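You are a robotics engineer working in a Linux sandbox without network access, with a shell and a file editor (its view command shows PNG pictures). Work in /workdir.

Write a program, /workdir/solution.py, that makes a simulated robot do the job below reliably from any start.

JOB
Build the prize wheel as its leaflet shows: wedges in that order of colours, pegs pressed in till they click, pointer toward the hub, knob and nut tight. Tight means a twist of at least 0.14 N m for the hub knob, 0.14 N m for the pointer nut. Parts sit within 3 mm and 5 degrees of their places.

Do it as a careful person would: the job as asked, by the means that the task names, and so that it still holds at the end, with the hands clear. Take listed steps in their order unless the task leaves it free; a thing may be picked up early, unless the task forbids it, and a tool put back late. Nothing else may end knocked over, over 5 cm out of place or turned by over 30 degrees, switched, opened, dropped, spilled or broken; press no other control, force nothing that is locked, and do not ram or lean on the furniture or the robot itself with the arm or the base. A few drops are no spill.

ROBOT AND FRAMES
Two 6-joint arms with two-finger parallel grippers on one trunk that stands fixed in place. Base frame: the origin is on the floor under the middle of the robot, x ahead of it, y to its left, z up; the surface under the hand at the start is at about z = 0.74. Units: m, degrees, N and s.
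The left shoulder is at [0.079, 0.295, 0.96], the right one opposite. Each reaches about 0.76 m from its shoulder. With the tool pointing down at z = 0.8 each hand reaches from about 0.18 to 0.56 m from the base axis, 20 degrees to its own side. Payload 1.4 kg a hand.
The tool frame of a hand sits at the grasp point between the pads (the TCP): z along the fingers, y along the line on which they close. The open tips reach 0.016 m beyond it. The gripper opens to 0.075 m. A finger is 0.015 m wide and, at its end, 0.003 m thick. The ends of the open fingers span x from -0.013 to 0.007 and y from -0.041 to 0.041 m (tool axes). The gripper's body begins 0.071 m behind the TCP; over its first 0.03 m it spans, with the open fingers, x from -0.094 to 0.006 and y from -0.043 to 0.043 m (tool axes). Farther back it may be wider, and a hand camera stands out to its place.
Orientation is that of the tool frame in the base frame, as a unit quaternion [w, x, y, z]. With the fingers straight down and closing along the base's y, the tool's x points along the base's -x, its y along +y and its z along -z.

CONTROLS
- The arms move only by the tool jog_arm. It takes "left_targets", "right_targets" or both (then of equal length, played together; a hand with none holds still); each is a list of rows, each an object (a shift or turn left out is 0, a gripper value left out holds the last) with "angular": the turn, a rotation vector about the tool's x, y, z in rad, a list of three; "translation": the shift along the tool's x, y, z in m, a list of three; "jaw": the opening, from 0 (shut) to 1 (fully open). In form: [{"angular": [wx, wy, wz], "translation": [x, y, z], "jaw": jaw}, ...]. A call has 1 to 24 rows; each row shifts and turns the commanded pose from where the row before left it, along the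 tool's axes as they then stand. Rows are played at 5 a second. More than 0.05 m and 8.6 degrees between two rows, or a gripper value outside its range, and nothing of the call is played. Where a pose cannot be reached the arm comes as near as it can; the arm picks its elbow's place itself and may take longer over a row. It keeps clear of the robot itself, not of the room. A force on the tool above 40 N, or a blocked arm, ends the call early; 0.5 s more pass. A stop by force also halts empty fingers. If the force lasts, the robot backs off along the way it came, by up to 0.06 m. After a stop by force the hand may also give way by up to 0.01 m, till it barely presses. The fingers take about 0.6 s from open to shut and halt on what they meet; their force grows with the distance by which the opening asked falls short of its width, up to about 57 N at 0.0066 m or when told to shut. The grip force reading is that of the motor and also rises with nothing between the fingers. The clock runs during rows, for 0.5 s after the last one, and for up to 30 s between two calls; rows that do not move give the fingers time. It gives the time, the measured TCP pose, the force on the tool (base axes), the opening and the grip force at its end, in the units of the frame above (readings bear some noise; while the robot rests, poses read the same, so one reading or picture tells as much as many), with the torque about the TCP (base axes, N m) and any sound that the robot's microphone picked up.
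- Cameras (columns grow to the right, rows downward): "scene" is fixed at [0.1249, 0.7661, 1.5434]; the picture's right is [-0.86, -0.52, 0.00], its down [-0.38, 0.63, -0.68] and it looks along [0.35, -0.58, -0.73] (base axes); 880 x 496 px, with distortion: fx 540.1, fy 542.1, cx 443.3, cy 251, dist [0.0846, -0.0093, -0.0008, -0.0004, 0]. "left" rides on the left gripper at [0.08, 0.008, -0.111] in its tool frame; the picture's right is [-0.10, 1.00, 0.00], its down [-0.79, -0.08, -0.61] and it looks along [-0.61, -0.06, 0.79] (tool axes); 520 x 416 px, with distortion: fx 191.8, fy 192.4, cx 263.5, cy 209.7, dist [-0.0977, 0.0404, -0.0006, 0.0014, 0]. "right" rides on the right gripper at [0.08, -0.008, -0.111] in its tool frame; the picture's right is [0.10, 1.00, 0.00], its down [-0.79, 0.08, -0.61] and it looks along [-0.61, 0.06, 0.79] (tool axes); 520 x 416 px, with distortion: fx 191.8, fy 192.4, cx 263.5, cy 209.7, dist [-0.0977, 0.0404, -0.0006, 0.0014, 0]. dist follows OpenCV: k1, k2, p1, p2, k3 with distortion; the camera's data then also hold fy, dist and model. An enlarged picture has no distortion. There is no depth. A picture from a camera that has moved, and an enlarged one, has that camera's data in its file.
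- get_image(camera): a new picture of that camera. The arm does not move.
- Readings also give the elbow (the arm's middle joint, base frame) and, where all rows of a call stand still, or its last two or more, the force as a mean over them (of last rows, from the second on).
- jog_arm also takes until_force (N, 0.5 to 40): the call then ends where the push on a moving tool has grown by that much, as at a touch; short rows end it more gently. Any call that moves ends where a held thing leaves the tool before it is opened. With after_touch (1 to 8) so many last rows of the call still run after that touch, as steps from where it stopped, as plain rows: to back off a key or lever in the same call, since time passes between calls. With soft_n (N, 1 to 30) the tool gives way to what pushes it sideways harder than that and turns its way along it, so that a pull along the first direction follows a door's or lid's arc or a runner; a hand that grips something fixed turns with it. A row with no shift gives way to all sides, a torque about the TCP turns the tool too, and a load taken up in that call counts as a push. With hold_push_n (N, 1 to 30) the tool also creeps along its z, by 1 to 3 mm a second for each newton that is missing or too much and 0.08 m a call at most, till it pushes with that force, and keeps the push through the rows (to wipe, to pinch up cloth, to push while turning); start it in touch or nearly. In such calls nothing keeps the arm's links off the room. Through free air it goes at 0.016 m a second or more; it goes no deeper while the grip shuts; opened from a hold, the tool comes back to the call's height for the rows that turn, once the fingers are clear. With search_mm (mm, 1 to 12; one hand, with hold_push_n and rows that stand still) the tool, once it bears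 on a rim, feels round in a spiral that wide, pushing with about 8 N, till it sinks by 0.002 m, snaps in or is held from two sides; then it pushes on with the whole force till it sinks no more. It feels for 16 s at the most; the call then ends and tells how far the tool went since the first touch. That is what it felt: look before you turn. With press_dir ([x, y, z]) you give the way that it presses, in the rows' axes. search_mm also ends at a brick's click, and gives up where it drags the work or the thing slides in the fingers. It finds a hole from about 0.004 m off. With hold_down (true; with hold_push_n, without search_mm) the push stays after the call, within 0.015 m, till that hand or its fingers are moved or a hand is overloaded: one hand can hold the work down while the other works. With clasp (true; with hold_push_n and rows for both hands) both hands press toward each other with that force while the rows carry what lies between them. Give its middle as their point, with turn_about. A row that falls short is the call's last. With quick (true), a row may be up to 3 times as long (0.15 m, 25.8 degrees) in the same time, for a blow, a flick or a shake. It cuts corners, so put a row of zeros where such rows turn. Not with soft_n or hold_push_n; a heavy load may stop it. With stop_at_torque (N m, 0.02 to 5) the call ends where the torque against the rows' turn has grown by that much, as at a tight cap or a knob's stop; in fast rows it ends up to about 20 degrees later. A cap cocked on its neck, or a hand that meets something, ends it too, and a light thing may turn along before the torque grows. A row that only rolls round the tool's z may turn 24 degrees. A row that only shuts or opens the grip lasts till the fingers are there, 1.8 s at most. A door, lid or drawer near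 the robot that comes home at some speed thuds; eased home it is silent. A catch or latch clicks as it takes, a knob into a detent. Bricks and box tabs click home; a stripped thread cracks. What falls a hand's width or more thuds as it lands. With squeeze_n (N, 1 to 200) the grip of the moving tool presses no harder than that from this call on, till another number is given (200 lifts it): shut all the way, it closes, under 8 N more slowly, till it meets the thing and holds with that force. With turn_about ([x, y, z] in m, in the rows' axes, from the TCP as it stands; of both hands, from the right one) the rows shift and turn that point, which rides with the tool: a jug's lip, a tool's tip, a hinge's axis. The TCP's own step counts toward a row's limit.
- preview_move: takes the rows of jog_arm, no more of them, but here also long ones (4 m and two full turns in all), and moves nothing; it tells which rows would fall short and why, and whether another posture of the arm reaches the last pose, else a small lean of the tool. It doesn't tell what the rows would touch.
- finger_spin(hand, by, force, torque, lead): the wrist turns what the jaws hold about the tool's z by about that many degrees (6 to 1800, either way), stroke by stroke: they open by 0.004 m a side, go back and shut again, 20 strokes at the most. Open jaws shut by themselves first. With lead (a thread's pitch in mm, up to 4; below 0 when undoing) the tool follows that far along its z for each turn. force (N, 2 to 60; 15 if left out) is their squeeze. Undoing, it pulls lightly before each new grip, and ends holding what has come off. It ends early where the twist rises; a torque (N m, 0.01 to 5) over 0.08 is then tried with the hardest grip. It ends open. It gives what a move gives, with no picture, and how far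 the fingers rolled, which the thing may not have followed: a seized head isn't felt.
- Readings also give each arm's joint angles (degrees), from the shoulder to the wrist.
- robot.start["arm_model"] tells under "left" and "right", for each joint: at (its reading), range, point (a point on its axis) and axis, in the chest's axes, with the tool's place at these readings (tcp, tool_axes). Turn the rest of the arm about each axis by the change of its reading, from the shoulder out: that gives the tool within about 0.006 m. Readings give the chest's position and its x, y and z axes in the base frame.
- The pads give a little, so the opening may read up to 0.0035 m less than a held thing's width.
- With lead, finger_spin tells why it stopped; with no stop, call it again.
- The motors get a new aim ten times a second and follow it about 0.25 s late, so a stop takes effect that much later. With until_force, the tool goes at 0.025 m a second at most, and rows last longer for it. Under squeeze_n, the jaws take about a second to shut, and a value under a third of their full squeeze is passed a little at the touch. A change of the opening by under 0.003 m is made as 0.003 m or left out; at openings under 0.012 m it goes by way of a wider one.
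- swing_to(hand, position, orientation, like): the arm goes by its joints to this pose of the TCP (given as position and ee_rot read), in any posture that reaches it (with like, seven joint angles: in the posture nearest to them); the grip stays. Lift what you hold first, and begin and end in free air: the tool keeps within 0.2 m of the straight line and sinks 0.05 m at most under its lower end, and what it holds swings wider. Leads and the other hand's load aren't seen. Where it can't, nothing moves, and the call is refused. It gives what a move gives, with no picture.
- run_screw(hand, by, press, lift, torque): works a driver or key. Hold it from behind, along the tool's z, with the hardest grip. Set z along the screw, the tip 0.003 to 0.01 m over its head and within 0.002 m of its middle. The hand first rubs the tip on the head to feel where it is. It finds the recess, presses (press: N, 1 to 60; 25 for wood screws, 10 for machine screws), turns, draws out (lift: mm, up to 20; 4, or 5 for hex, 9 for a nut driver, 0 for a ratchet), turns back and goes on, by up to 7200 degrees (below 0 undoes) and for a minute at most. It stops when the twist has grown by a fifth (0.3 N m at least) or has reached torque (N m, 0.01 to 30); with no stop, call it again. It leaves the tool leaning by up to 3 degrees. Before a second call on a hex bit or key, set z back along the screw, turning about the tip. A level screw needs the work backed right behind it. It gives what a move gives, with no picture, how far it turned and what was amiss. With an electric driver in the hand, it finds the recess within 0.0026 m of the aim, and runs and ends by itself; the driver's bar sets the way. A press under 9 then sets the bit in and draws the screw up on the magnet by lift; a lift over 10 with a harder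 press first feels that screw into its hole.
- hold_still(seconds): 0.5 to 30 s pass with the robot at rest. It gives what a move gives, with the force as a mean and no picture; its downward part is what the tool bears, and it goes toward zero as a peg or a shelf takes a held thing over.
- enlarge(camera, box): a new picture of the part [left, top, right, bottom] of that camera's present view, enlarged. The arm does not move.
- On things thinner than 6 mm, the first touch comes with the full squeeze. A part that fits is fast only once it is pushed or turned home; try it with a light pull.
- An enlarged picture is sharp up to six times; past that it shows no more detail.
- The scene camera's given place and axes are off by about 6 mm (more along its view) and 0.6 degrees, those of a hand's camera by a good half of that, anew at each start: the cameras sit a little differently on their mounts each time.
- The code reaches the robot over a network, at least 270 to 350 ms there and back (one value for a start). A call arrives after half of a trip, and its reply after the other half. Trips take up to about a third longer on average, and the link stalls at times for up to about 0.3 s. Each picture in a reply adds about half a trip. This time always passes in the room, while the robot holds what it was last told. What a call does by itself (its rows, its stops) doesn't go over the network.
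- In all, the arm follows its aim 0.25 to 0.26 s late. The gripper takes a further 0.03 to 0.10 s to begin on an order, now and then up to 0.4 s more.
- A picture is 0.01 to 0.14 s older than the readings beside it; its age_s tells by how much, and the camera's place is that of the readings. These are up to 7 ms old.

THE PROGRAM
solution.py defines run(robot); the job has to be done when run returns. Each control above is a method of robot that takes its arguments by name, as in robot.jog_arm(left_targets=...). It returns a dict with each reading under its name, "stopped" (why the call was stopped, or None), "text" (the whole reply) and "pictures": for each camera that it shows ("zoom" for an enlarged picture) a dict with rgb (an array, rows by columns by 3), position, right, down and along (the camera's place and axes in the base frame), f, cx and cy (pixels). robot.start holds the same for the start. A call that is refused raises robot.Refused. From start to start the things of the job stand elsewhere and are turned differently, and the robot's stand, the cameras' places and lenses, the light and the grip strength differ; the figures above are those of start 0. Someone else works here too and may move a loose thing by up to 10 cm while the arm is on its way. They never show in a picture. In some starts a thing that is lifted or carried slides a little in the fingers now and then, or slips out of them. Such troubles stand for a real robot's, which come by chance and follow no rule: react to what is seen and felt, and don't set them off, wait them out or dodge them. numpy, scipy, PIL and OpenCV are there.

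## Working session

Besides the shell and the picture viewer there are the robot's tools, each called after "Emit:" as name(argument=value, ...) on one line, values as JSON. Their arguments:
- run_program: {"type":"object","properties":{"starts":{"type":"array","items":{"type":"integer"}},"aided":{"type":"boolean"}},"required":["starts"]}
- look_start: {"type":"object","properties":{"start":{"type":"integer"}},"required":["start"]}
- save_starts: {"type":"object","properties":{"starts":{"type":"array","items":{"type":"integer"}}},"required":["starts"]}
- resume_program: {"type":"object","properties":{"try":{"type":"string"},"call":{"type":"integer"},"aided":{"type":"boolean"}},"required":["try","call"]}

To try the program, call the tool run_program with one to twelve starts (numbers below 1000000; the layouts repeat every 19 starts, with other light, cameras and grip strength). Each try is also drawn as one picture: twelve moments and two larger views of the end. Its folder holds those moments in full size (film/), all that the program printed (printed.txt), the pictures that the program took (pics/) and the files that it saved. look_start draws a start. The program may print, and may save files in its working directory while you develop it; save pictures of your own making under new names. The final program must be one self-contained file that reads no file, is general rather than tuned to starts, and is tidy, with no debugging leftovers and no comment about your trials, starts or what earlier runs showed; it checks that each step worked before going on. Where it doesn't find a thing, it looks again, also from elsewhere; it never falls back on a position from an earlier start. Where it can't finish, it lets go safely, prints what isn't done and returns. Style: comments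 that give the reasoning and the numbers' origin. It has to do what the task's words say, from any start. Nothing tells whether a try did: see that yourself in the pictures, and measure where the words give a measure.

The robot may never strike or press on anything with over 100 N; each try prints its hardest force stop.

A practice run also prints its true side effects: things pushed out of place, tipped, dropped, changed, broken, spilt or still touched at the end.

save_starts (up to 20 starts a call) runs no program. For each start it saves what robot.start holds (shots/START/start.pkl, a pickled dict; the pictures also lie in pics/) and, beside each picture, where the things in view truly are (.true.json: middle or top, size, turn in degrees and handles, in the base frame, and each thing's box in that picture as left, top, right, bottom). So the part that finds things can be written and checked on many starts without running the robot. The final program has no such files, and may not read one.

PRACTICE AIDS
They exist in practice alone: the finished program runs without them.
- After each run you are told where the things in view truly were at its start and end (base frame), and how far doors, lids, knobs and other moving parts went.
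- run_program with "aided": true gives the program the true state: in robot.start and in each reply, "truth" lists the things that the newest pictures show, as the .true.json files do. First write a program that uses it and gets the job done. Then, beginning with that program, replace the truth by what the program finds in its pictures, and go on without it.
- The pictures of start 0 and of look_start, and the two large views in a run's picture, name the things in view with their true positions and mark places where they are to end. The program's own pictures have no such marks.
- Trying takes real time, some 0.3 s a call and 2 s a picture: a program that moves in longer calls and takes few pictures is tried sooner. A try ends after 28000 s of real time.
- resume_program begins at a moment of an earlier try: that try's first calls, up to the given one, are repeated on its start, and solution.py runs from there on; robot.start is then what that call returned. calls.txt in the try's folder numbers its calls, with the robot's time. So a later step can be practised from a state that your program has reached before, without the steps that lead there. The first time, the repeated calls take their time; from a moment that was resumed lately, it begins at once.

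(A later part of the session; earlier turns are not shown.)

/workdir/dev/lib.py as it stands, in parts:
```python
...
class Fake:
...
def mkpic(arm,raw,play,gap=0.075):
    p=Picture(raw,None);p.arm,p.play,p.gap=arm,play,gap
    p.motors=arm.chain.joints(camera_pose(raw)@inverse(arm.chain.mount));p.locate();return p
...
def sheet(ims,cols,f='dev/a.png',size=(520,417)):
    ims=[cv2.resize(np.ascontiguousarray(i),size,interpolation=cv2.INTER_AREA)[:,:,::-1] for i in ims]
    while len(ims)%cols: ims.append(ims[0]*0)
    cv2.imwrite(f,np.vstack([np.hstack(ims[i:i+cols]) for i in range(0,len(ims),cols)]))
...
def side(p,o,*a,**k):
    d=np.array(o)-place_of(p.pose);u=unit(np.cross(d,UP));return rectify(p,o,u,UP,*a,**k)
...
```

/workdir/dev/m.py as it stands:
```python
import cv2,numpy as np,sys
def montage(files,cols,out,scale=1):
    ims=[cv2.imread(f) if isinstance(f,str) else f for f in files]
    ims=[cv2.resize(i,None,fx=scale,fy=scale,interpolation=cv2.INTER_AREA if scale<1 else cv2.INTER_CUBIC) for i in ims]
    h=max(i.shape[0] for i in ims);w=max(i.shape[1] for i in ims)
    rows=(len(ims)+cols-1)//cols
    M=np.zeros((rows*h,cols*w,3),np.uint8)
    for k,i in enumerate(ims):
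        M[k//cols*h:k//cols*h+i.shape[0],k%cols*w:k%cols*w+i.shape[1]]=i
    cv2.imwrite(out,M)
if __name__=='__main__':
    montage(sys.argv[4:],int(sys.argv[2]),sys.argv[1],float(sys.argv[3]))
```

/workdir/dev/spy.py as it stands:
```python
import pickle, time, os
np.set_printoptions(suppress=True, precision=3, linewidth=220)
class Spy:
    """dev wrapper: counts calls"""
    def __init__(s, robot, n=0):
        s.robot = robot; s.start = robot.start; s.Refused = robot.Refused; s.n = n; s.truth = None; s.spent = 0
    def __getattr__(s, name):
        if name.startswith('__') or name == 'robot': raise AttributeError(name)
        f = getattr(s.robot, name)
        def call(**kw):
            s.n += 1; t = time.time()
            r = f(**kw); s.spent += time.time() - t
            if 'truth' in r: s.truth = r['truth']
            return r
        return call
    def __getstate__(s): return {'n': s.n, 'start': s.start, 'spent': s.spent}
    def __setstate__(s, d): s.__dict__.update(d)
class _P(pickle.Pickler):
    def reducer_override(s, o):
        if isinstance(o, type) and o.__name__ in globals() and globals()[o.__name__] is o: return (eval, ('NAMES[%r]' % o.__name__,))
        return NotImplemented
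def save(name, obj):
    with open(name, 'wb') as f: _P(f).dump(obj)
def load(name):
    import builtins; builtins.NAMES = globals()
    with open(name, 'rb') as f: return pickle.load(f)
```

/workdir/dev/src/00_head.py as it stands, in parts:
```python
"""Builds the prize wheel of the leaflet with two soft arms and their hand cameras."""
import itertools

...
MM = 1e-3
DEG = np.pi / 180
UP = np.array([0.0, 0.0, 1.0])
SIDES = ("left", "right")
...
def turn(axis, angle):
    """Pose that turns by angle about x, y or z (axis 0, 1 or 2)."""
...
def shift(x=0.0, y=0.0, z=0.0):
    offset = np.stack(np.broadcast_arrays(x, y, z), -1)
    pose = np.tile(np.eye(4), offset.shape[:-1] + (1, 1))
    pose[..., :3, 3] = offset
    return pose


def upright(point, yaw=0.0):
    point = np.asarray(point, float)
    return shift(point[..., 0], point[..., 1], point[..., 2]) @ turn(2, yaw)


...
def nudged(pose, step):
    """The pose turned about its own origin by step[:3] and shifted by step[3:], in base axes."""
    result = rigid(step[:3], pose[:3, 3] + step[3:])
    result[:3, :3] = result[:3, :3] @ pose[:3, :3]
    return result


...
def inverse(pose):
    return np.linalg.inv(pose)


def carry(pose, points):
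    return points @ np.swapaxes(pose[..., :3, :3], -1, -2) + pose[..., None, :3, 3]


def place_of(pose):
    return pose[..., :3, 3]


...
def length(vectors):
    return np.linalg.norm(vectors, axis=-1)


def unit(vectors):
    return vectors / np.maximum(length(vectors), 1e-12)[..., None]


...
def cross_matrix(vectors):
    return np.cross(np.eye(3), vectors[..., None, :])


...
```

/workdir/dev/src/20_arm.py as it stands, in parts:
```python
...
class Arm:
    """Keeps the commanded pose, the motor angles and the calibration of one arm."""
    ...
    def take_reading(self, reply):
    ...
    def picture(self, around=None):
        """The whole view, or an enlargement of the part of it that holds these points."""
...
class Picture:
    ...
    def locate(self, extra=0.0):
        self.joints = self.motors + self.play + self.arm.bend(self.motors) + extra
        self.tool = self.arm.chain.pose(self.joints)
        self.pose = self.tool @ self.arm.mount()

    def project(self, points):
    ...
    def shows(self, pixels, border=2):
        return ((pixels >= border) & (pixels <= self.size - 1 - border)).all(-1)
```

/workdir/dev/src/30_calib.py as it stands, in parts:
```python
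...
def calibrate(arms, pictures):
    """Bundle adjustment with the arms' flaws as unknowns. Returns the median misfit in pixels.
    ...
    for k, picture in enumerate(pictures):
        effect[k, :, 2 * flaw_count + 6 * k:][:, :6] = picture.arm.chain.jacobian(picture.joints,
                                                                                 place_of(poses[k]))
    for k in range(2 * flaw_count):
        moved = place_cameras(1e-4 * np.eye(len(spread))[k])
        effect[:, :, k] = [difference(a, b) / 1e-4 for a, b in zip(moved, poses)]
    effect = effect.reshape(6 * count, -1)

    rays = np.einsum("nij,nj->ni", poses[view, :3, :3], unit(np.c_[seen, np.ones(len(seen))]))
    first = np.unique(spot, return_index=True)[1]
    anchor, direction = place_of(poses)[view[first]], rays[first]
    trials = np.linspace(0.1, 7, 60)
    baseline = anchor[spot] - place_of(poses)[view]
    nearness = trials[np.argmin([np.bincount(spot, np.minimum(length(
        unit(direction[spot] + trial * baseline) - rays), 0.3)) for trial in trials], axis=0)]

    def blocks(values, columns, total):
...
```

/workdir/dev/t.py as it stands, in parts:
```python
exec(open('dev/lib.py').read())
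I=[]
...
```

View /workdir/dev/a.png

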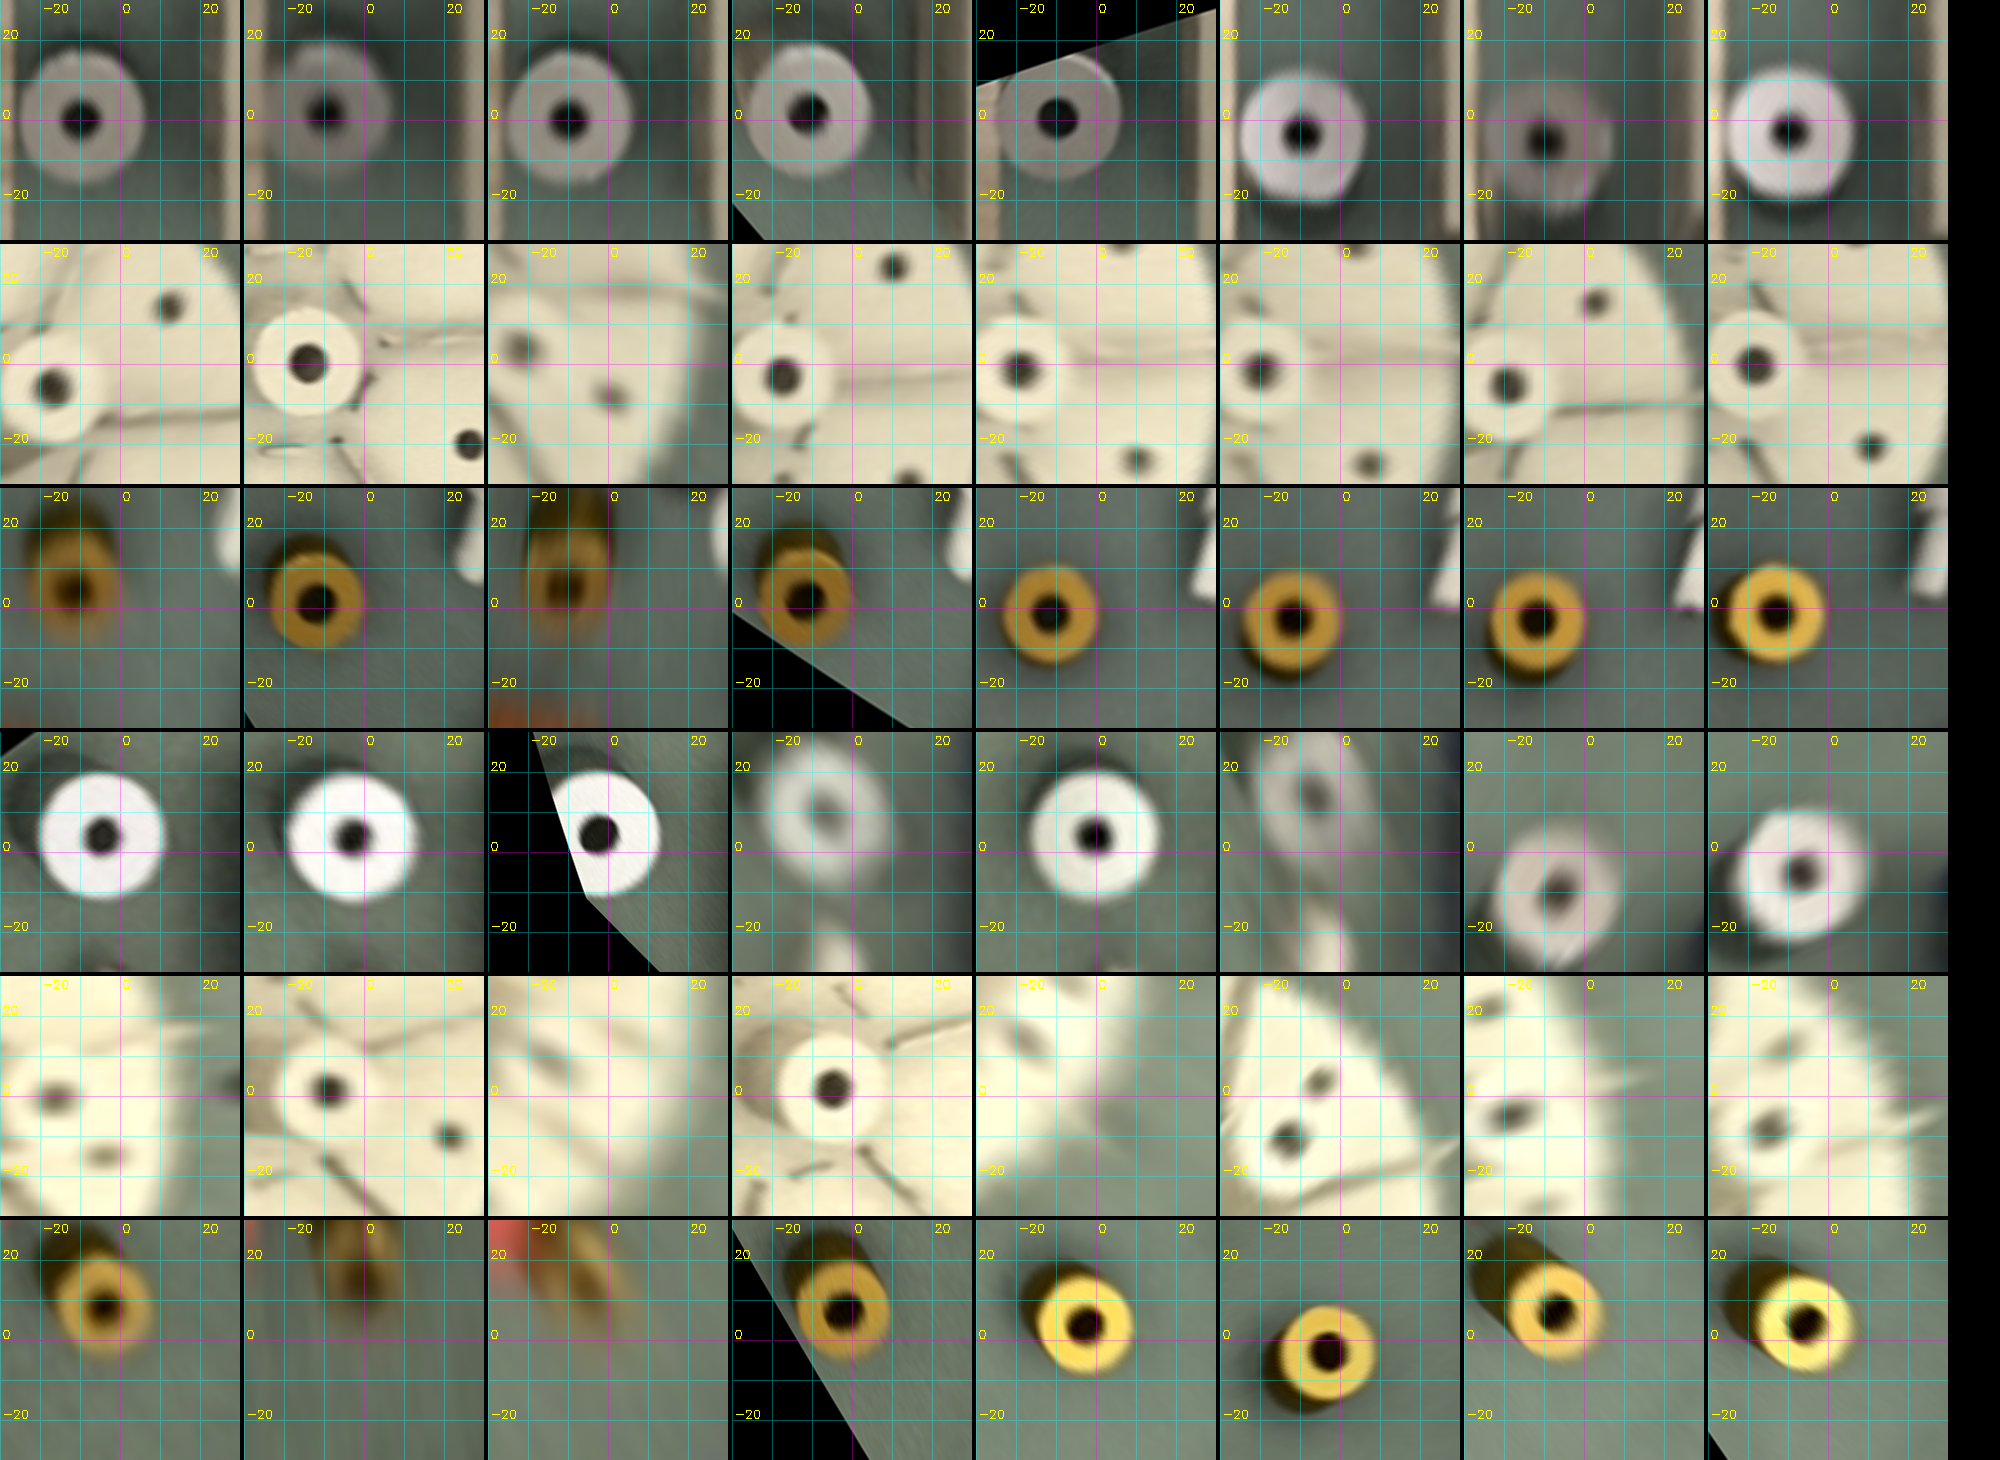

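```bash
cd /workdir
cat > dev/src/40_shapes.py <<'E'
# ---------------------------------------------------------------------------------------------
# Shapes, as unions of convex solids. They serve both for seeing and for keeping clear.
# ---------------------------------------------------------------------------------------------

def along_lines(starts, ends, spacing):
    """Points spread along line segments, and for each the number of its segment."""
    counts = np.maximum(np.rint(length(ends - starts) / spacing), 1).astype(int)
    line = np.repeat(np.arange(len(counts)), counts)
    share = (np.arange(len(line)) - np.repeat(np.cumsum(counts) - counts, counts) + 0.5) / counts[line]
    return starts[line] + share[:, None] * (ends - starts)[line], line


class Solid:
    """The convex hull of corners given in millimetres."""

    def __init__(self, corners, drawn=True):
        hull = ConvexHull(np.asarray(corners, float) * MM)
        self.corners, self.drawn = hull.points[hull.vertices], drawn
        self.planes = hull.equations[np.unique(hull.equations.round(5), axis=0, return_index=True)[1]]
        face, corner = np.nonzero(hull.neighbors > np.arange(len(hull.simplices))[:, None])
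        ends = hull.points[hull.simplices[face[:, None], (corner[:, None] + [1, 2]) % 3]]
        normals = hull.equations[np.c_[face, hull.neighbors[face, corner]], :3]
        bent = (normals[:, 0] * normals[:, 1]).sum(1) < 1 - 1e-6
        self.edges = np.concatenate([ends, normals], 1)[bent]    # start, end, two face normals

    def distance(self, points):
        """Negative inside; outside it errs on the small side."""
        return (points @ self.planes[:, :3].T + self.planes[:, 3]).max(-1)

    def hides(self, points, eye, margin):
        """Whether the solid, grown by margin, lies between each point and the eye."""
        outside = points @ self.planes[:, :3].T + self.planes[:, 3] - margin
        rate = (eye - points) @ self.planes[:, :3].T
        crossing = -outside / np.where(np.abs(rate) < 1e-12, 1e-12, rate)
        enters = np.where(rate < 0, crossing, 0).max(1, initial=0)
        return enters < np.where(rate >= 0, crossing, 1).min(1, initial=1)


class Shape:
    """Solids, and the rims of holes in their top faces (closed lines, in millimetres)."""

    def __init__(self, solids, rims=()):
        self.solids = solids
        self.corners = np.vstack([solid.corners for solid in solids])
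        self.size = length(np.ptp(self.corners, axis=0))
        self.rims = [np.asarray(rim, float) * MM for rim in rims]

    @functools.cached_property
    def outline(self):
        """Points on every line that may show: place, direction, normals of the two faces, length."""
        lines = [solid.edges for solid in self.solids if solid.drawn]
        owner = np.repeat([k for k, solid in enumerate(self.solids) if solid.drawn], list(map(len, lines)))
        for rim in self.rims:
            ends = np.stack([rim, np.roll(rim, 1, axis=0)], 1)
            lines.append(np.concatenate([ends, np.tile([UP, [0, 0, 0]], (len(rim), 1, 1))], 1))
        lines = np.vstack(lines)
        owner = np.r_[owner, np.full(len(lines) - len(owner), -1)]
        points, line = along_lines(lines[:, 0], lines[:, 1], np.clip(self.size / 70, 0.7 * MM, 2 * MM))
        keep = np.ones(len(points), bool)
        for k, solid in enumerate(self.solids):    # seams within the union do not show
            keep &= (solid.distance(points) > 0.05 * MM) | (owner[line] == k) | (owner[line] < 0)
        line = line[keep]
        return points[keep], unit(lines[line, 1] - lines[line, 0]), lines[line, 2:]

    def visible_outline(self, eye):
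        """Points and directions of the silhouette and of the sharp edges, for an eye in own axes."""
        points, directions, normals = self.outline
        facing = np.einsum("nkj,nj->nk", normals, unit(eye - points))
        sharp = (normals[:, 0] * normals[:, 1]).sum(1) < np.cos(55 * DEG)
        keep = (facing.max(1) > 0) & (sharp | (facing.min(1) < 0))
        points, directions = points[keep], directions[keep]
        keep = ~self.hides(points, eye, -0.1 * MM)
        return points[keep], directions[keep]

    def hides(self, points, eye, margin):
        return np.any([solid.hides(points, eye, margin) for solid in self.solids], axis=0)

    def distance(self, points):
        return np.min([solid.distance(points) for solid in self.solids], axis=0)


def circle(radius, z, x=0.0, y=0.0, sides=32):
    angle = np.arange(sides) * 2 * np.pi / sides
    return np.c_[x + radius * np.cos(angle), y + radius * np.sin(angle), np.full(sides, z)]


def lathe(*profile, x=0.0, sides=32, drawn=True):
    """Solid of revolution from (radius, height) pairs."""
    return Solid(np.vstack([circle(radius, z, x, 0.0, sides) for radius, z in profile]), drawn)


def mirrored(half, *heights):
    """Corners of an outline that is symmetric about x, at each height."""
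    return np.array([[x, sign * y, z] for z in heights for sign in (1, -1) for x, y in half[::sign]])
E
cat > dev/src/45_fit.py <<'E'
# ---------------------------------------------------------------------------------------------
# Fitting a shape to the edges in a picture
# ---------------------------------------------------------------------------------------------

EDGE_DIRECTIONS = 8
Sighting = collections.namedtuple("Sighting", "pose information quality")


def gradients(picture):
    """Slopes along columns and rows of each colour; the root evens out dark and bright parts."""
    tone = cv2.GaussianBlur(np.sqrt(picture.rgb.astype(np.float32) + 8), (0, 0), 0.9)
    return [cv2.Sobel(tone, cv2.CV_32F, 1 - k, k, scale=1 / 8) for k in (0, 1)]


def edge_strength(across, along):
    """From 0 to 1; slopes count only as far as they run across the line."""
    slope = np.maximum(length(across) - length(along), 0)
    return slope ** 2 / (slope ** 2 + 0.12 ** 2)


def sample(image, pixels):
    pixels = pixels.astype(np.float32)
    return cv2.remap(image, pixels[..., 0], pixels[..., 1], cv2.INTER_LINEAR)


def drawn_lines(picture, shape, pose, screens):
    """Where the shape's lines fall in the picture, their normals there, and how they move with it.

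    screens are the (shape, pose) pairs that may stand in the way.
    """
    eye = place_of(picture.pose)
    points, directions = shape.visible_outline(carry(inverse(pose), eye[None])[0])
    points, directions = carry(pose, points), directions @ pose[:3, :3].T
    keep = picture.shows(picture.project(points), 4)
    for other, other_pose in screens:
        back = inverse(other_pose)
        keep[keep] = ~other.hides(carry(back, points[keep]), carry(back, eye[None])[0], 0.3 * MM)
    points, directions = points[keep], directions[keep]
    pixels = picture.project(points)
    slope = np.stack([picture.project(points + 1e-5 * axis) - pixels for axis in np.eye(3)], -1) / 1e-5
    normals = unit(np.einsum("nij,nj->ni", slope, directions))[:, ::-1] * [1, -1]
    motion = np.concatenate([-slope @ cross_matrix(points - place_of(pose)), slope], -1)
    return pixels, normals, motion


def rough_matches(slopes, pixels, normals, motion, root, scale):
    """The few best of many poses drawn from the prior, as steps from its middle."""
    draws = np.random.default_rng(0).uniform(-2.5, 2.5, (3000, 6)) * np.linspace(0.3, 1, 3000)[:, None] ** 0.3
    steps = draws @ root.T
    some = slice(None, None, len(pixels) // 200 + 1)
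    moved = pixels[some] + np.einsum("nij,kj->kni", motion[some], steps)
    blur = np.clip(0.12 * np.std(moved - pixels[some]), 0.15 * MM * scale, 6)
    direction = np.rint(np.arctan2(normals[some, 1], normals[some, 0]) / np.pi * EDGE_DIRECTIONS)
    score = np.zeros(len(steps))
    for k in range(EDGE_DIRECTIONS):
        lines = direction % EDGE_DIRECTIONS == k
        if lines.any():
            c, s = np.float32([np.cos(k * np.pi / EDGE_DIRECTIONS), np.sin(k * np.pi / EDGE_DIRECTIONS)])
            strength = edge_strength(c * slopes[0] + s * slopes[1], c * slopes[1] - s * slopes[0])
            score += sample(cv2.GaussianBlur(strength, (0, 0), blur), moved[:, lines]).sum(1)
    best = []
    for _ in range(3):
        best.append(score.argmax())
        score[length(moved - moved[best[-1]]).mean(1) < 3 * blur] = -1
    return steps[best], blur


def edges_near(slopes, pixels, normals, reach):
    """Offsets and strengths of the edges along each normal; the strength is 0 but at a peak."""
    offsets = np.arange(-reach, reach + 1.0)
    gx, gy = (sample(slope, pixels[:, None] + offsets[:, None] * normals[:, None]) for slope in slopes)
    c, s = normals.T[:, :, None, None]
    across = c * gx + s * gy
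    size, strength = length(across), edge_strength(across, c * gy - s * gx)[:, 1:-1]
    before, here, after = size[:, :-2], size[:, 1:-1], size[:, 2:]
    peak = (here > before) & (here >= after)
    fine = 0.5 * (after - before) / np.maximum(2 * here - before - after, 1e-9)
    # Beside a strong edge, a faint one is mostly its shadow.
    share = here / np.maximum(cv2.dilate(here, np.ones((1, 9))), 1e-9)
    return offsets[1:-1] + fine * peak, strength * peak * share


def observe(picture, shape, pose, spread, screens=()):
    """Fits the shape near pose, which is uncertain by the covariance spread (turn, then shift).

    Returns the best pose, what the picture tells about it (an inverse covariance), and the share
    of the shape's visible lines that found an edge.
    """
    slopes = gradients(picture)
    scale = picture.focal[0] / length(place_of(pose) - place_of(picture.pose))    # pixels per metre
    sharpness = max(0.2 * MM * scale, 0.7)
    pixels, normals, motion = drawn_lines(picture, shape, pose, screens)
    best = Sighting(pose, np.zeros((6, 6)), 0.0)
    if len(pixels) < 20:
        return best
    starts, blur = rough_matches(slopes, pixels, normals, motion, np.linalg.cholesky(spread), scale)
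    for step in starts:
        for width in np.geomspace(sharpness + 1.5 * blur, sharpness, 3):
            pixels, normals, motion = drawn_lines(picture, shape, nudged(pose, step), screens)
            if len(pixels) < 20:
                break
            offsets, strength = edges_near(slopes, pixels, normals, int(4 * width) + 2)
            rows, change = np.einsum("ni,nij->nj", normals, motion), np.zeros(6)
            for _ in range(5):
                pull = strength * np.exp(-0.5 * ((offsets - (rows @ change)[:, None]) / width) ** 2)
                found = pull.sum(1)
                # The errors of neighbouring points go together: all count as some thirty.
                weight = found / (found + 0.2) * min(30 / len(found), 1) / sharpness ** 2
                information = rows.T @ (rows * weight[:, None])
                target = rows.T @ (weight * (pull * offsets).sum(1) / np.maximum(found, 1e-9))
                change = np.linalg.solve(information + inverse(spread), target - np.linalg.solve(spread, step))
            step = step + change
        else:
            quality = np.minimum(found, 1).mean()
            if quality > best.quality:
                best = Sighting(nudged(pose, step), information, quality)
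    return best
E
sed -i 's/^import itertools/import collections\nimport functools\nimport itertools/' dev/src/00_head.py
cat >> dev/lib.py <<'E'
def overlay(p,items,screens=(),k=1):
    im=cv2.resize(p.rgb,None,fx=k,fy=k,interpolation=cv2.INTER_CUBIC).copy()
    for (shape,pose),col in zip(items,itertools.cycle([(0,255,0),(255,0,255),(0,255,255),(255,255,0)])):
        for u,v in drawn_lines(p,shape,pose,screens)[0]: cv2.circle(im,(int(((u+.5)*k-.5)*16),int(((v+.5)*k-.5)*16)),10,col,-1,cv2.LINE_AA,4)
    return im
def sd(rot,yaw,xy,z): return np.diag(np.r_[rot*DEG,rot*DEG,yaw*DEG,xy*MM,xy*MM,z*MM]**2)
E
cat > dev/geo.py <<'E'
exec(open('dev/lib.py').read())
r,arms,o=load('runs/013_start1/geo.pkl')
def rot60(c,k): return carry(turn(2,k*60*DEG),np.array(c,float))
M={
'peg':(dict(rs=4,rt=3,ch=2,L=20,rh=7,re=2.5),lambda rs,rt,ch,L,rh,re:Shape([lathe((rt,0),(rs,ch),(rs,L+1)),lathe((rh,L),(rh,37-re),(rh-.134*re,37-re/2),(rh-re/2,37-.134*re),(rh-re,37))]),
   upright((0.406,0.247,0.747),175*DEG)@turn(1,90*DEG)@shift(z=-0.0185)),
'pointer':(dict(tip=-50,nk=-23,w=14,b=8,h=4.3,hx=0),lambda tip,nk,w,b,h,hx:Shape([Solid(mirrored([(tip,0),(nk,w)],0,10)),Solid(mirrored([(nk-1,b),(tip+60,b)],0,10))],[mirrored([(hx-h,h),(hx+h,h)],10)]),
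   upright((0.429,0.139,0.74),-164*DEG)@shift(0.030)),
'bearing':(dict(h=12,b=5.3,c=.6),lambda h,b,c:Shape([lathe((16,0),(16,h-c),(16-c,h),sides=48)],[circle(b,h),circle(16-c,h,sides=48)]),upright((0.293,0.041,0.74))),
'collar':(dict(h=10,b=5.3,c=.6),lambda h,b,c:Shape([lathe((12,0),(12,h-c),(12-c,h),sides=48)],[circle(b,h),circle(12-c,h,sides=48)]),upright((0.343,-0.191,0.74))),
'post':(dict(r=10.5,b=6.3),lambda r,b:Shape([lathe((r,0),(r,60))],[circle(b,60)]),upright((0.377,-0.067,0.74))),
'wedge':(dict(a=15.3,cx=69.5,hr=61.5,b=4.8,h=12,R=80),lambda a,cx,hr,b,h,R:Shape([Solid(mirrored([(30,a),(cx,38.3)]+[(R*np.cos(t*DEG),R*np.sin(t*DEG)) for t in(19,9.5,0)],0,h))],[circle(b,h,hr)]),upright((0.429,-0.255,0.74),-175*DEG)@shift(-0.044)),
'disc':(dict(h=12,rh=14,H=32,b=5.3,hr=62,pb=4.3),lambda h,rh,H,b,hr,pb:Shape([lathe((80,0),(80,h),sides=96),lathe((rh,h),(rh,H))],[circle(b,H)]+[rot60(circle(pb,h,hr),k) for k in range(6)]),upright((0.584,0.201,0.737),154*DEG)),
}
def shapefit(name,pics,M=M,prior=sd(.5,4,3,2),n=3):
    par,make,pose=M[name];keys=list(par);x=np.array([par[k] for k in keys],float)
    poses=[pose]*len(pics)
    for it in range(n):
        S=make(*x);sg=[observe(p,S,T,prior if it==0 else sd(.3,1,.5,.5)) for p,T in zip(pics,poses)];poses=[s.pose for s in sg]
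        Sk=[make(*(x+.1*e)) for e in np.eye(len(x))];A=[];B=[]
        for i,(p,T) in enumerate(zip(pics,poses)):
            px,nm,mo=drawn_lines(p,S,T,());off,st=edges_near(gradients(p),px,nm,10)
            w=st*np.exp(-.5*(off/(3 if it<n-1 else 1.5))**2);j=w.argmax(1);d=off[np.arange(len(j)),j];w=np.sqrt(w.max(1))
            row=np.zeros((len(px),len(x)+6*len(pics)));row[:,len(x)+6*i:][:,:6]=np.einsum('ni,nij->nj',nm,mo)
            from scipy.spatial import cKDTree
            for k,S2 in enumerate(Sk):
                p2,n2,_=drawn_lines(p,S2,T,());dd,jj=cKDTree(np.c_[p2,3*np.abs(n2)]).query(np.c_[px,3*np.abs(nm)])
                row[:,k]=np.clip(((p2[jj]-px)*n2[jj]).sum(1)*np.sign((n2[jj]*nm).sum(1)),-1.2,1.2)/.1
            A.append(row*w[:,None]);B.append(d*w)
        A=np.vstack(A);B=np.concatenate(B);reg=np.r_[[3]*len(x),np.tile(np.r_[[3/(.3*DEG)]*2,1/DEG,[.3/MM]*3],len(pics))]
        dx=np.linalg.solve(A.T@A+np.diag(reg**2),A.T@B);x=x+dx[:len(x)];poses=[nudged(T,s) for T,s in zip(poses,dx[len(x):].reshape(-1,6))]
    print(name,dict(zip(keys,x.round(2).tolist())),[round(s.quality,2) for s in sg]);print('    ',np.array([place_of(T) for T in poses]).ravel()*1e3)
    return [overlay(p,[(make(*x),T)]) for p,T in zip(pics,poses)]
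if __name__=='__main__':
    I=[]
    for k in M:
        t=time.time();I+=shapefit(k,o[k],n=5)[:3];print(time.time()-t)
    sheet(I[:20],4)
E
timeout 500 python3 -u dev/geo.py
```

```text
peg {'rs': 4.03, 'rt': 2.58, 'ch': 2.57, 'L': 20.89, 'rh': 7.03, 're': 2.99} [np.float64(0.98), np.float64(0.88), np.float64(0.86)]
     [423.796 244.367 745.453 423.635 244.376 742.264 423.466 242.292 744.787]
2.2671315670013428
pointer {'tip': -50.19, 'nk': -22.4, 'w': 14.11, 'b': 8.15, 'h': 4.41, 'hx': -0.28} [np.float64(0.79), np.float64(0.83), np.float64(0.93)]
     [400.883 131.105 736.669 404.381 131.525 733.491 402.087 131.758 734.395]
2.3449432849884033
bearing {'h': 12.07, 'b': 5.45, 'c': 0.13} [np.float64(0.67), np.float64(0.85), np.float64(0.77)]
     [292.954  39.33  737.915 296.606  37.763 735.879 294.779  37.432 737.526]
2.9418387413024902
collar {'h': 10.52, 'b': 5.46, 'c': 0.26} [np.float64(0.75), np.float64(0.88), np.float64(0.86)]
     [ 344.427 -190.632  736.456  344.939 -190.771  735.01   345.361 -189.439  735.12 ]
2.3630917072296143
post {'r': 10.52, 'b': 6.04} [np.float64(0.8), np.float64(0.79), np.float64(0.8)]
     [378.941 -66.351 736.993 378.291 -66.806 734.705 377.273 -66.518 736.085]
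2.193915605545044
wedge {'a': 15.28, 'cx': 70.05, 'hr': 61.9, 'b': 4.83, 'h': 11.56, 'R': 79.86} [np.float64(0.9), np.float64(0.86), np.float64(0.88)]
     [ 474.216 -252.146  736.636  472.978 -253.407  733.737  474.172 -253.663  736.152]
2.275181293487549
disc {'h': 11.32, 'rh': 13.98, 'H': 31.35, 'b': 5.11, 'hr': 61.99, 'pb': 4.31} [np.float64(0.92), np.float64(0.89), np.float64(0.9), np.float64(0.91)]
     [587.743 200.398 738.134 586.822 200.979 732.82  586.418 199.039 736.354 587.089 201.23  735.648]
4.02813458442688
```

View /workdir/dev/a.png

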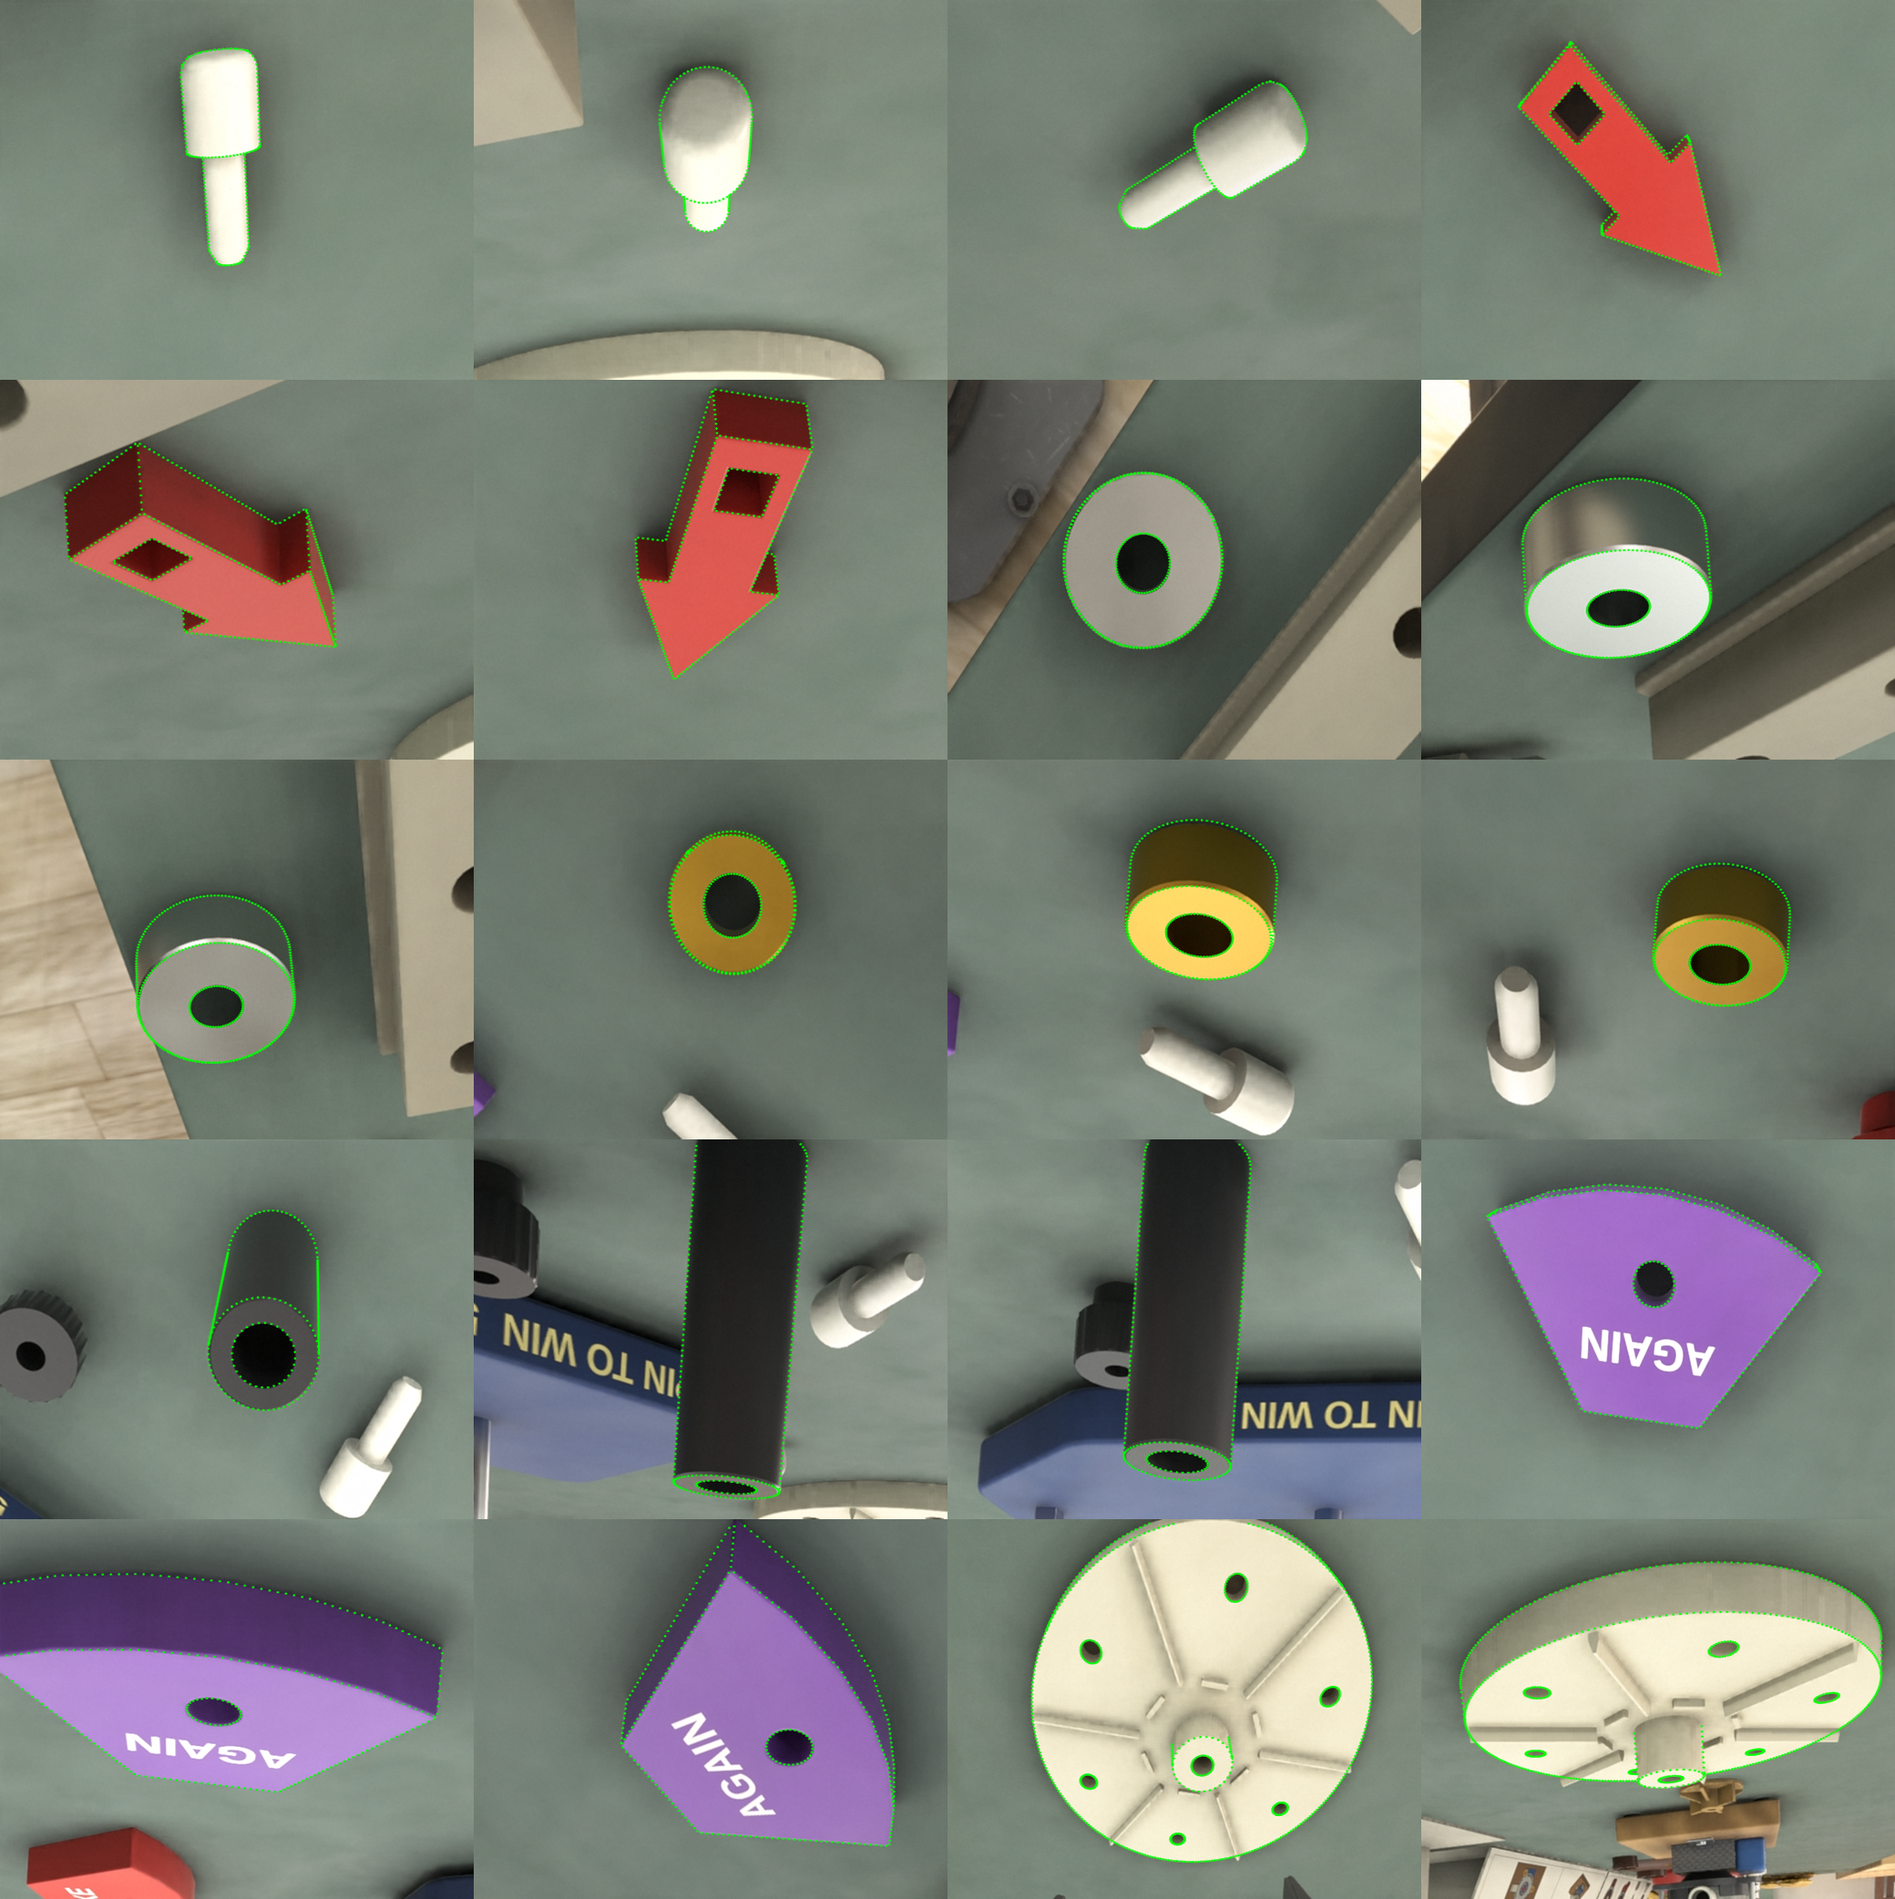

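```bash
cd /workdir; cat > dev/src/42_parts.py <<'E'
# The parts, measured in enlarged pictures. Each has its origin under the middle of its hole.
def ring(radius, bore, height):
    return Shape([lathe((radius, 0), (radius, height), sides=48)], [circle(bore, height)])


def sixfold(corners):
    return [carry(turn(2, k * 60 * DEG), np.asarray(corners, float)) for k in range(6)]


BEARING = ring(16, 5.45, 12)
COLLAR = ring(12, 5.45, 10)
POST = ring(10.5, 6.05, 60)
DISC = Shape([lathe((80, 0), (80, 12), sides=96), lathe((14, 12), (14, 32))],
             [circle(5.3, 32)] + sixfold(circle(4.3, 12, x=62)))
WEDGE = Shape([Solid(mirrored([(-32, 15.3), (8.1, 38.4), (13.6, 26), (16.9, 13.2), (18, 0)], 0, 12))],
              [circle(4.8, 12)])
PEG = Shape([lathe((2.6, 0), (4, 2.6), (4, 22)), lathe((7, 21), (7, 34), (6.6, 35.5), (5.5, 36.6), (4, 37))])
POINTER = Shape([Solid(mirrored([(-50, 0), (-22, 14)], 0, 10)), Solid(mirrored([(-23, 8.1), (10, 8.1)], 0, 10))],
                [mirrored([(-4.4, 4.4), (4.4, 4.4)], 10)])
E
cat > dev/t.py <<'E'
exec(open('dev/lib.py').read())
r,arms,o=load('runs/013_start1/geo.pkl')
K={'peg':(PEG,upright((0.406,0.247,0.744),175*DEG)@turn(1,90*DEG)@shift(z=-0.0185),(0,0,.0185),(0.414,0.249,0.747)),
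'pointer':(POINTER,upright((0.402,0.131,0.736),-164*DEG),(-.02,0,0),(0.429,0.139,.74)),
'bearing':(BEARING,upright((0.293,0.041,0.737)),(0,0,0),(.303,.042,.74)),'collar':(COLLAR,upright((0.344,-0.191,0.736)),(0,0,0),(.355,-.189,.74)),
'post':(POST,upright((0.378,-0.067,0.736)),(0,0,0),(.388,-.066,.74)),'wedge':(WEDGE,upright((0.474,-0.253,0.736),-175*DEG)@shift(.062),(-.007,0,0),(.429,-.255,.74)),
'disc':(DISC,upright((0.587,0.201,0.736),154*DEG),(0,0,0),(.596,.203,.74))}
obs=[]
for k,(S,T,c,tr) in K.items():
    for p in o[k]:
        s=observe(p,S,T,sd(1,4,3,3));s=observe(p,S,s.pose,sd(1,1,1,2));obs.append((k,p,inverse(p.pose)@s.pose,np.array(c),np.array(tr)))
save('dev/obs.pkl',obs)
E
python3 dev/t.py; cat >> dev/lib.py <<'E'
def judge(arms,verbose=True):
    obs=load('/workdir/dev/obs.pkl');E=[];X=[]
    for k,p,rel,c,tr in obs:
        p.arm=arms[SIDES.index(p.arm.side)];p.locate();T=p.pose@rel;E.append(carry(T,c[None])[0]-tr);X.append(tr)
    E=np.array(E);X=np.array(X);A=np.concatenate([-cross_matrix(X-X.mean(0)),np.tile(np.eye(3),(len(X),1,1))],2).reshape(-1,6)
    w=np.linalg.lstsq(A,E.ravel(),rcond=None)[0];R=(E.ravel()-A@w).reshape(-1,3)
    if verbose:
        for o,r in zip(obs,R): print('  %-8s'%o[0],np.round(r/MM,1),np.round(o[1].joints/DEG))
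    print('rigid',w[:3]/DEG,w[3:]/MM,'rms',R.std(0)/MM)
E
cat > dev/t.py <<'E'
exec(open('dev/lib.py').read())
r,arms,P=load('runs/011_start1/survey.pkl');judge(arms,False)
start,log=pickle.load(open('runs/005_start1/cal.pkl','rb'))
for sel in(slice(0,12),slice(12,24),slice(24,36),slice(0,36)):
    arms=[Arm(Fake(start),s) for s in SIDES];P=[]
    for a in arms:
        Q=[]
        for l in log:
            if l['side']!=a.side: continue
            a.take_reading(l['r'])
            if l['tag']=='big': Q.append(mkpic(a,l['pic'],a.play))
        P+=Q[sel]
    print(calibrate(arms,P));judge(arms,len(P)>30)
    for a in arms: print(np.round(a.flaws/np.r_[[DEG]*9,[MM]*3,DEG,DEG],2))
print(np.array([p.joints for p in P[:36]])/DEG)
E
timeout 500 python3 -u dev/t.py
```

```text
rigid [ 0.219  0.495 -0.112] [-8.943 -2.176 -4.083] rms [1.026 1.169 1.452]
0.2042792883506131
rigid [ 0.087  0.605 -0.017] [-10.784  -0.943  -6.453] rms [1.042 1.045 1.18 ]
[-0.2   1.01  0.17  1.45 -0.46 -2.53  0.26  0.04 -0.37  0.63  1.85 -2.2  -0.11 -0.07]
[-0.69  0.5   0.75  1.02 -1.87 -0.65 -0.14 -0.03  0.04 -2.03  1.38 -1.12 -0.01 -0.05]
0.20667001961479609
rigid [ 0.155  0.432 -0.011] [-9.899 -1.419 -4.882] rms [1.07  0.886 1.101]
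[-0.14  0.71  0.22  1.51 -0.4  -2.47  0.26  0.1  -0.28  0.12  2.37 -1.45 -0.03 -0.1 ]
[-0.82  0.43  0.73  1.11 -1.75 -0.67 -0.24  0.03  0.08 -2.03  1.99 -1.05 -0.17  0.06]
0.23557868687419367
rigid [0.108 0.557 0.002] [-10.154  -0.744  -6.991] rms [1.106 1.01  1.072]
[-0.08  0.93  0.19  1.47 -0.36 -2.5   0.15  0.1  -0.32  0.63  1.44 -0.86  0.13  0.08]
[-0.59  1.04  0.28  1.14 -1.66 -0.65 -0.18  0.09  0.16 -2.4   1.55 -2.08 -0.06  0.18]
0.28123433696681027
  peg      [-0.3 -0.4  1.8] [-11.  41.  81.  58.   0.  -2.]
  peg      [-2.1  0.  -0.1] [-12.   4. 163. -40.  -3.  -2.]
  peg      [-0.8 -1.7  1.2] [-22.  19. 120.  27. -32. -65.]
  pointer  [ 0.3 -0.5  1. ] [-26.  52.  62.  67.   1.  -2.]
  pointer  [ 1.8  1.1 -1.9] [-27.  12. 152. -37.  -2.  -2.]
  pointer  [ 1.2  0.4 -1.6] [-36.  27. 108.  30. -31. -63.]
  bearing  [-0.9 -0.5  0.5] [-48.  55.  57.  78.   1.  -1.]
  bearing  [ 2.1 -1.  -1. ] [-49.   2. 153. -21.  -1.  -2.]
  bearing  [-0.2 -1.5  0. ] [-37.  12. 124.  28.  26.  56.]
  collar   [-0.9  0.4 -2.3] [23. 38. 88. 59. -1.  2.]
  collar   [-0.1  0.1  0. ] [ 25.  -6. 161. -20.   2.   3.]
  collar   [-0.9  1.7 -0.2] [  4.   7. 138.  21. -38. -67.]
  post     [0.5 1.7 0.7] [38. 40. 72. 63. -0.  1.]
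  post     [-0.6  0.8  0.1] [ 39.  -1. 163. -42.   2.   2.]
  post     [-0.3  0.8  0.5] [ 59.  19. 119.  22.  46.  64.]
  wedge    [0.5 0.5 1.3] [10. 44. 76. 60. -0.  2.]
  wedge    [ 0.6 -0.6 -0.1] [ 11.   7. 159. -40.   3.   2.]
  wedge    [-0.   0.   0.9] [ -3.  18. 122.  24. -32. -61.]
  disc     [ 1.9 -0.8  1.9] [-12.  64.  32.  68.   0.  -1.]
  disc     [-1.3  0.4 -2.1] [-13.  23. 138. -42.  -2.  -1.]
  disc     [ 0.  -1.1 -0.1] [-23.  40.  83.  31. -30. -45.]
  disc     [-0.4 -0.  -0.7] [-3. 38. 81. 35. 25. 42.]
rigid [ 0.141  0.509 -0.024] [-10.251  -1.057  -5.936] rms [1.032 0.91  1.173]
[-0.14  0.82  0.15  1.56 -0.44 -2.51  0.22  0.08 -0.31  0.33  1.89 -1.17  0.11  0.09]
[-0.72  0.56  0.65  1.07 -1.78 -0.65 -0.14  0.05  0.11 -2.17  1.59 -1.16 -0.02 -0.07]
[[-16.442  18.89   89.054  64.878   0.679   1.361]
 [-14.856  38.24   57.84   60.207  19.936  33.528]
 [-35.594  42.755  53.008  61.983  -7.52  -18.575]
 [ 11.316  17.117  90.793  74.183  -1.135 -68.611]
 [ 12.034  20.21  102.746  59.111  -0.73  -38.355]
 [-31.089 -23.075 134.43   29.727 -10.812 -14.922]
 [-35.924  32.04   76.483  73.208  -0.743 -65.166]
 [-10.024  46.922  52.377  71.072 -13.402 -51.545]
 [  7.647  47.212  57.85   75.551  -2.237 -64.311]
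 [ -6.469  45.106  61.509  77.344  -0.904 -85.115]
 [-44.928  60.063  36.695  71.744 -10.091 -39.405]
 [-30.872  32.49   81.721  57.27   -3.992 -15.979]
 [-19.409  19.516 100.644  62.582  -1.241 -94.517]
 [-60.55   10.263 125.131   4.759 -26.215 -29.312]
 [  2.839  26.439  74.841  78.825   1.243  29.189]
 [-20.099  28.074  87.595  66.863  -0.319 -85.586]
 [  8.618  -7.826 124.091  26.449   6.409   6.163]
 [-24.534  42.4    63.354  70.132   6.424  43.741]
 [-11.363  29.727  82.235  70.993   0.319  28.567]
 [-44.038  28.307  84.038  57.176 -12.102 -44.83 ]
 [-20.199  27.622  86.503  32.301  -7.448 -11.656]
 [  5.688  22.28  100.298  58.473  -0.747  -2.974]
 [-27.487  10.595  99.534  52.145   9.334  20.258]
 [ -2.344   9.84  110.722  47.525   5.129  17.277]
 [-24.23   50.418  51.926  79.17   -0.082 -27.285]
 [-22.977  24.078  98.94   61.864  -2.347  58.124]
 [-30.203  11.993 101.448  54.917   4.023  14.529]
 [  1.446   9.64  100.406  71.595   0.022  39.389]
 [  2.744   0.26  126.163  44.864   0.295  -1.66 ]
 [ 14.543   1.805 128.819  54.511  10.612 -78.743]
 [ -7.245  33.37   67.116  81.462   0.165 -16.438]
 [-10.303  19.304 113.071   2.395  16.541  12.171]
 [-23.848  34.047  86.048  32.431 -14.924 -26.525]
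 [-22.791  29.9    80.244  72.387  -0.923 -61.87 ]
 [-16.439  21.462  97.656  30.328  11.632  15.103]
 [-47.713  10.179 130.773  -8.05   -3.549  -5.358]]
```

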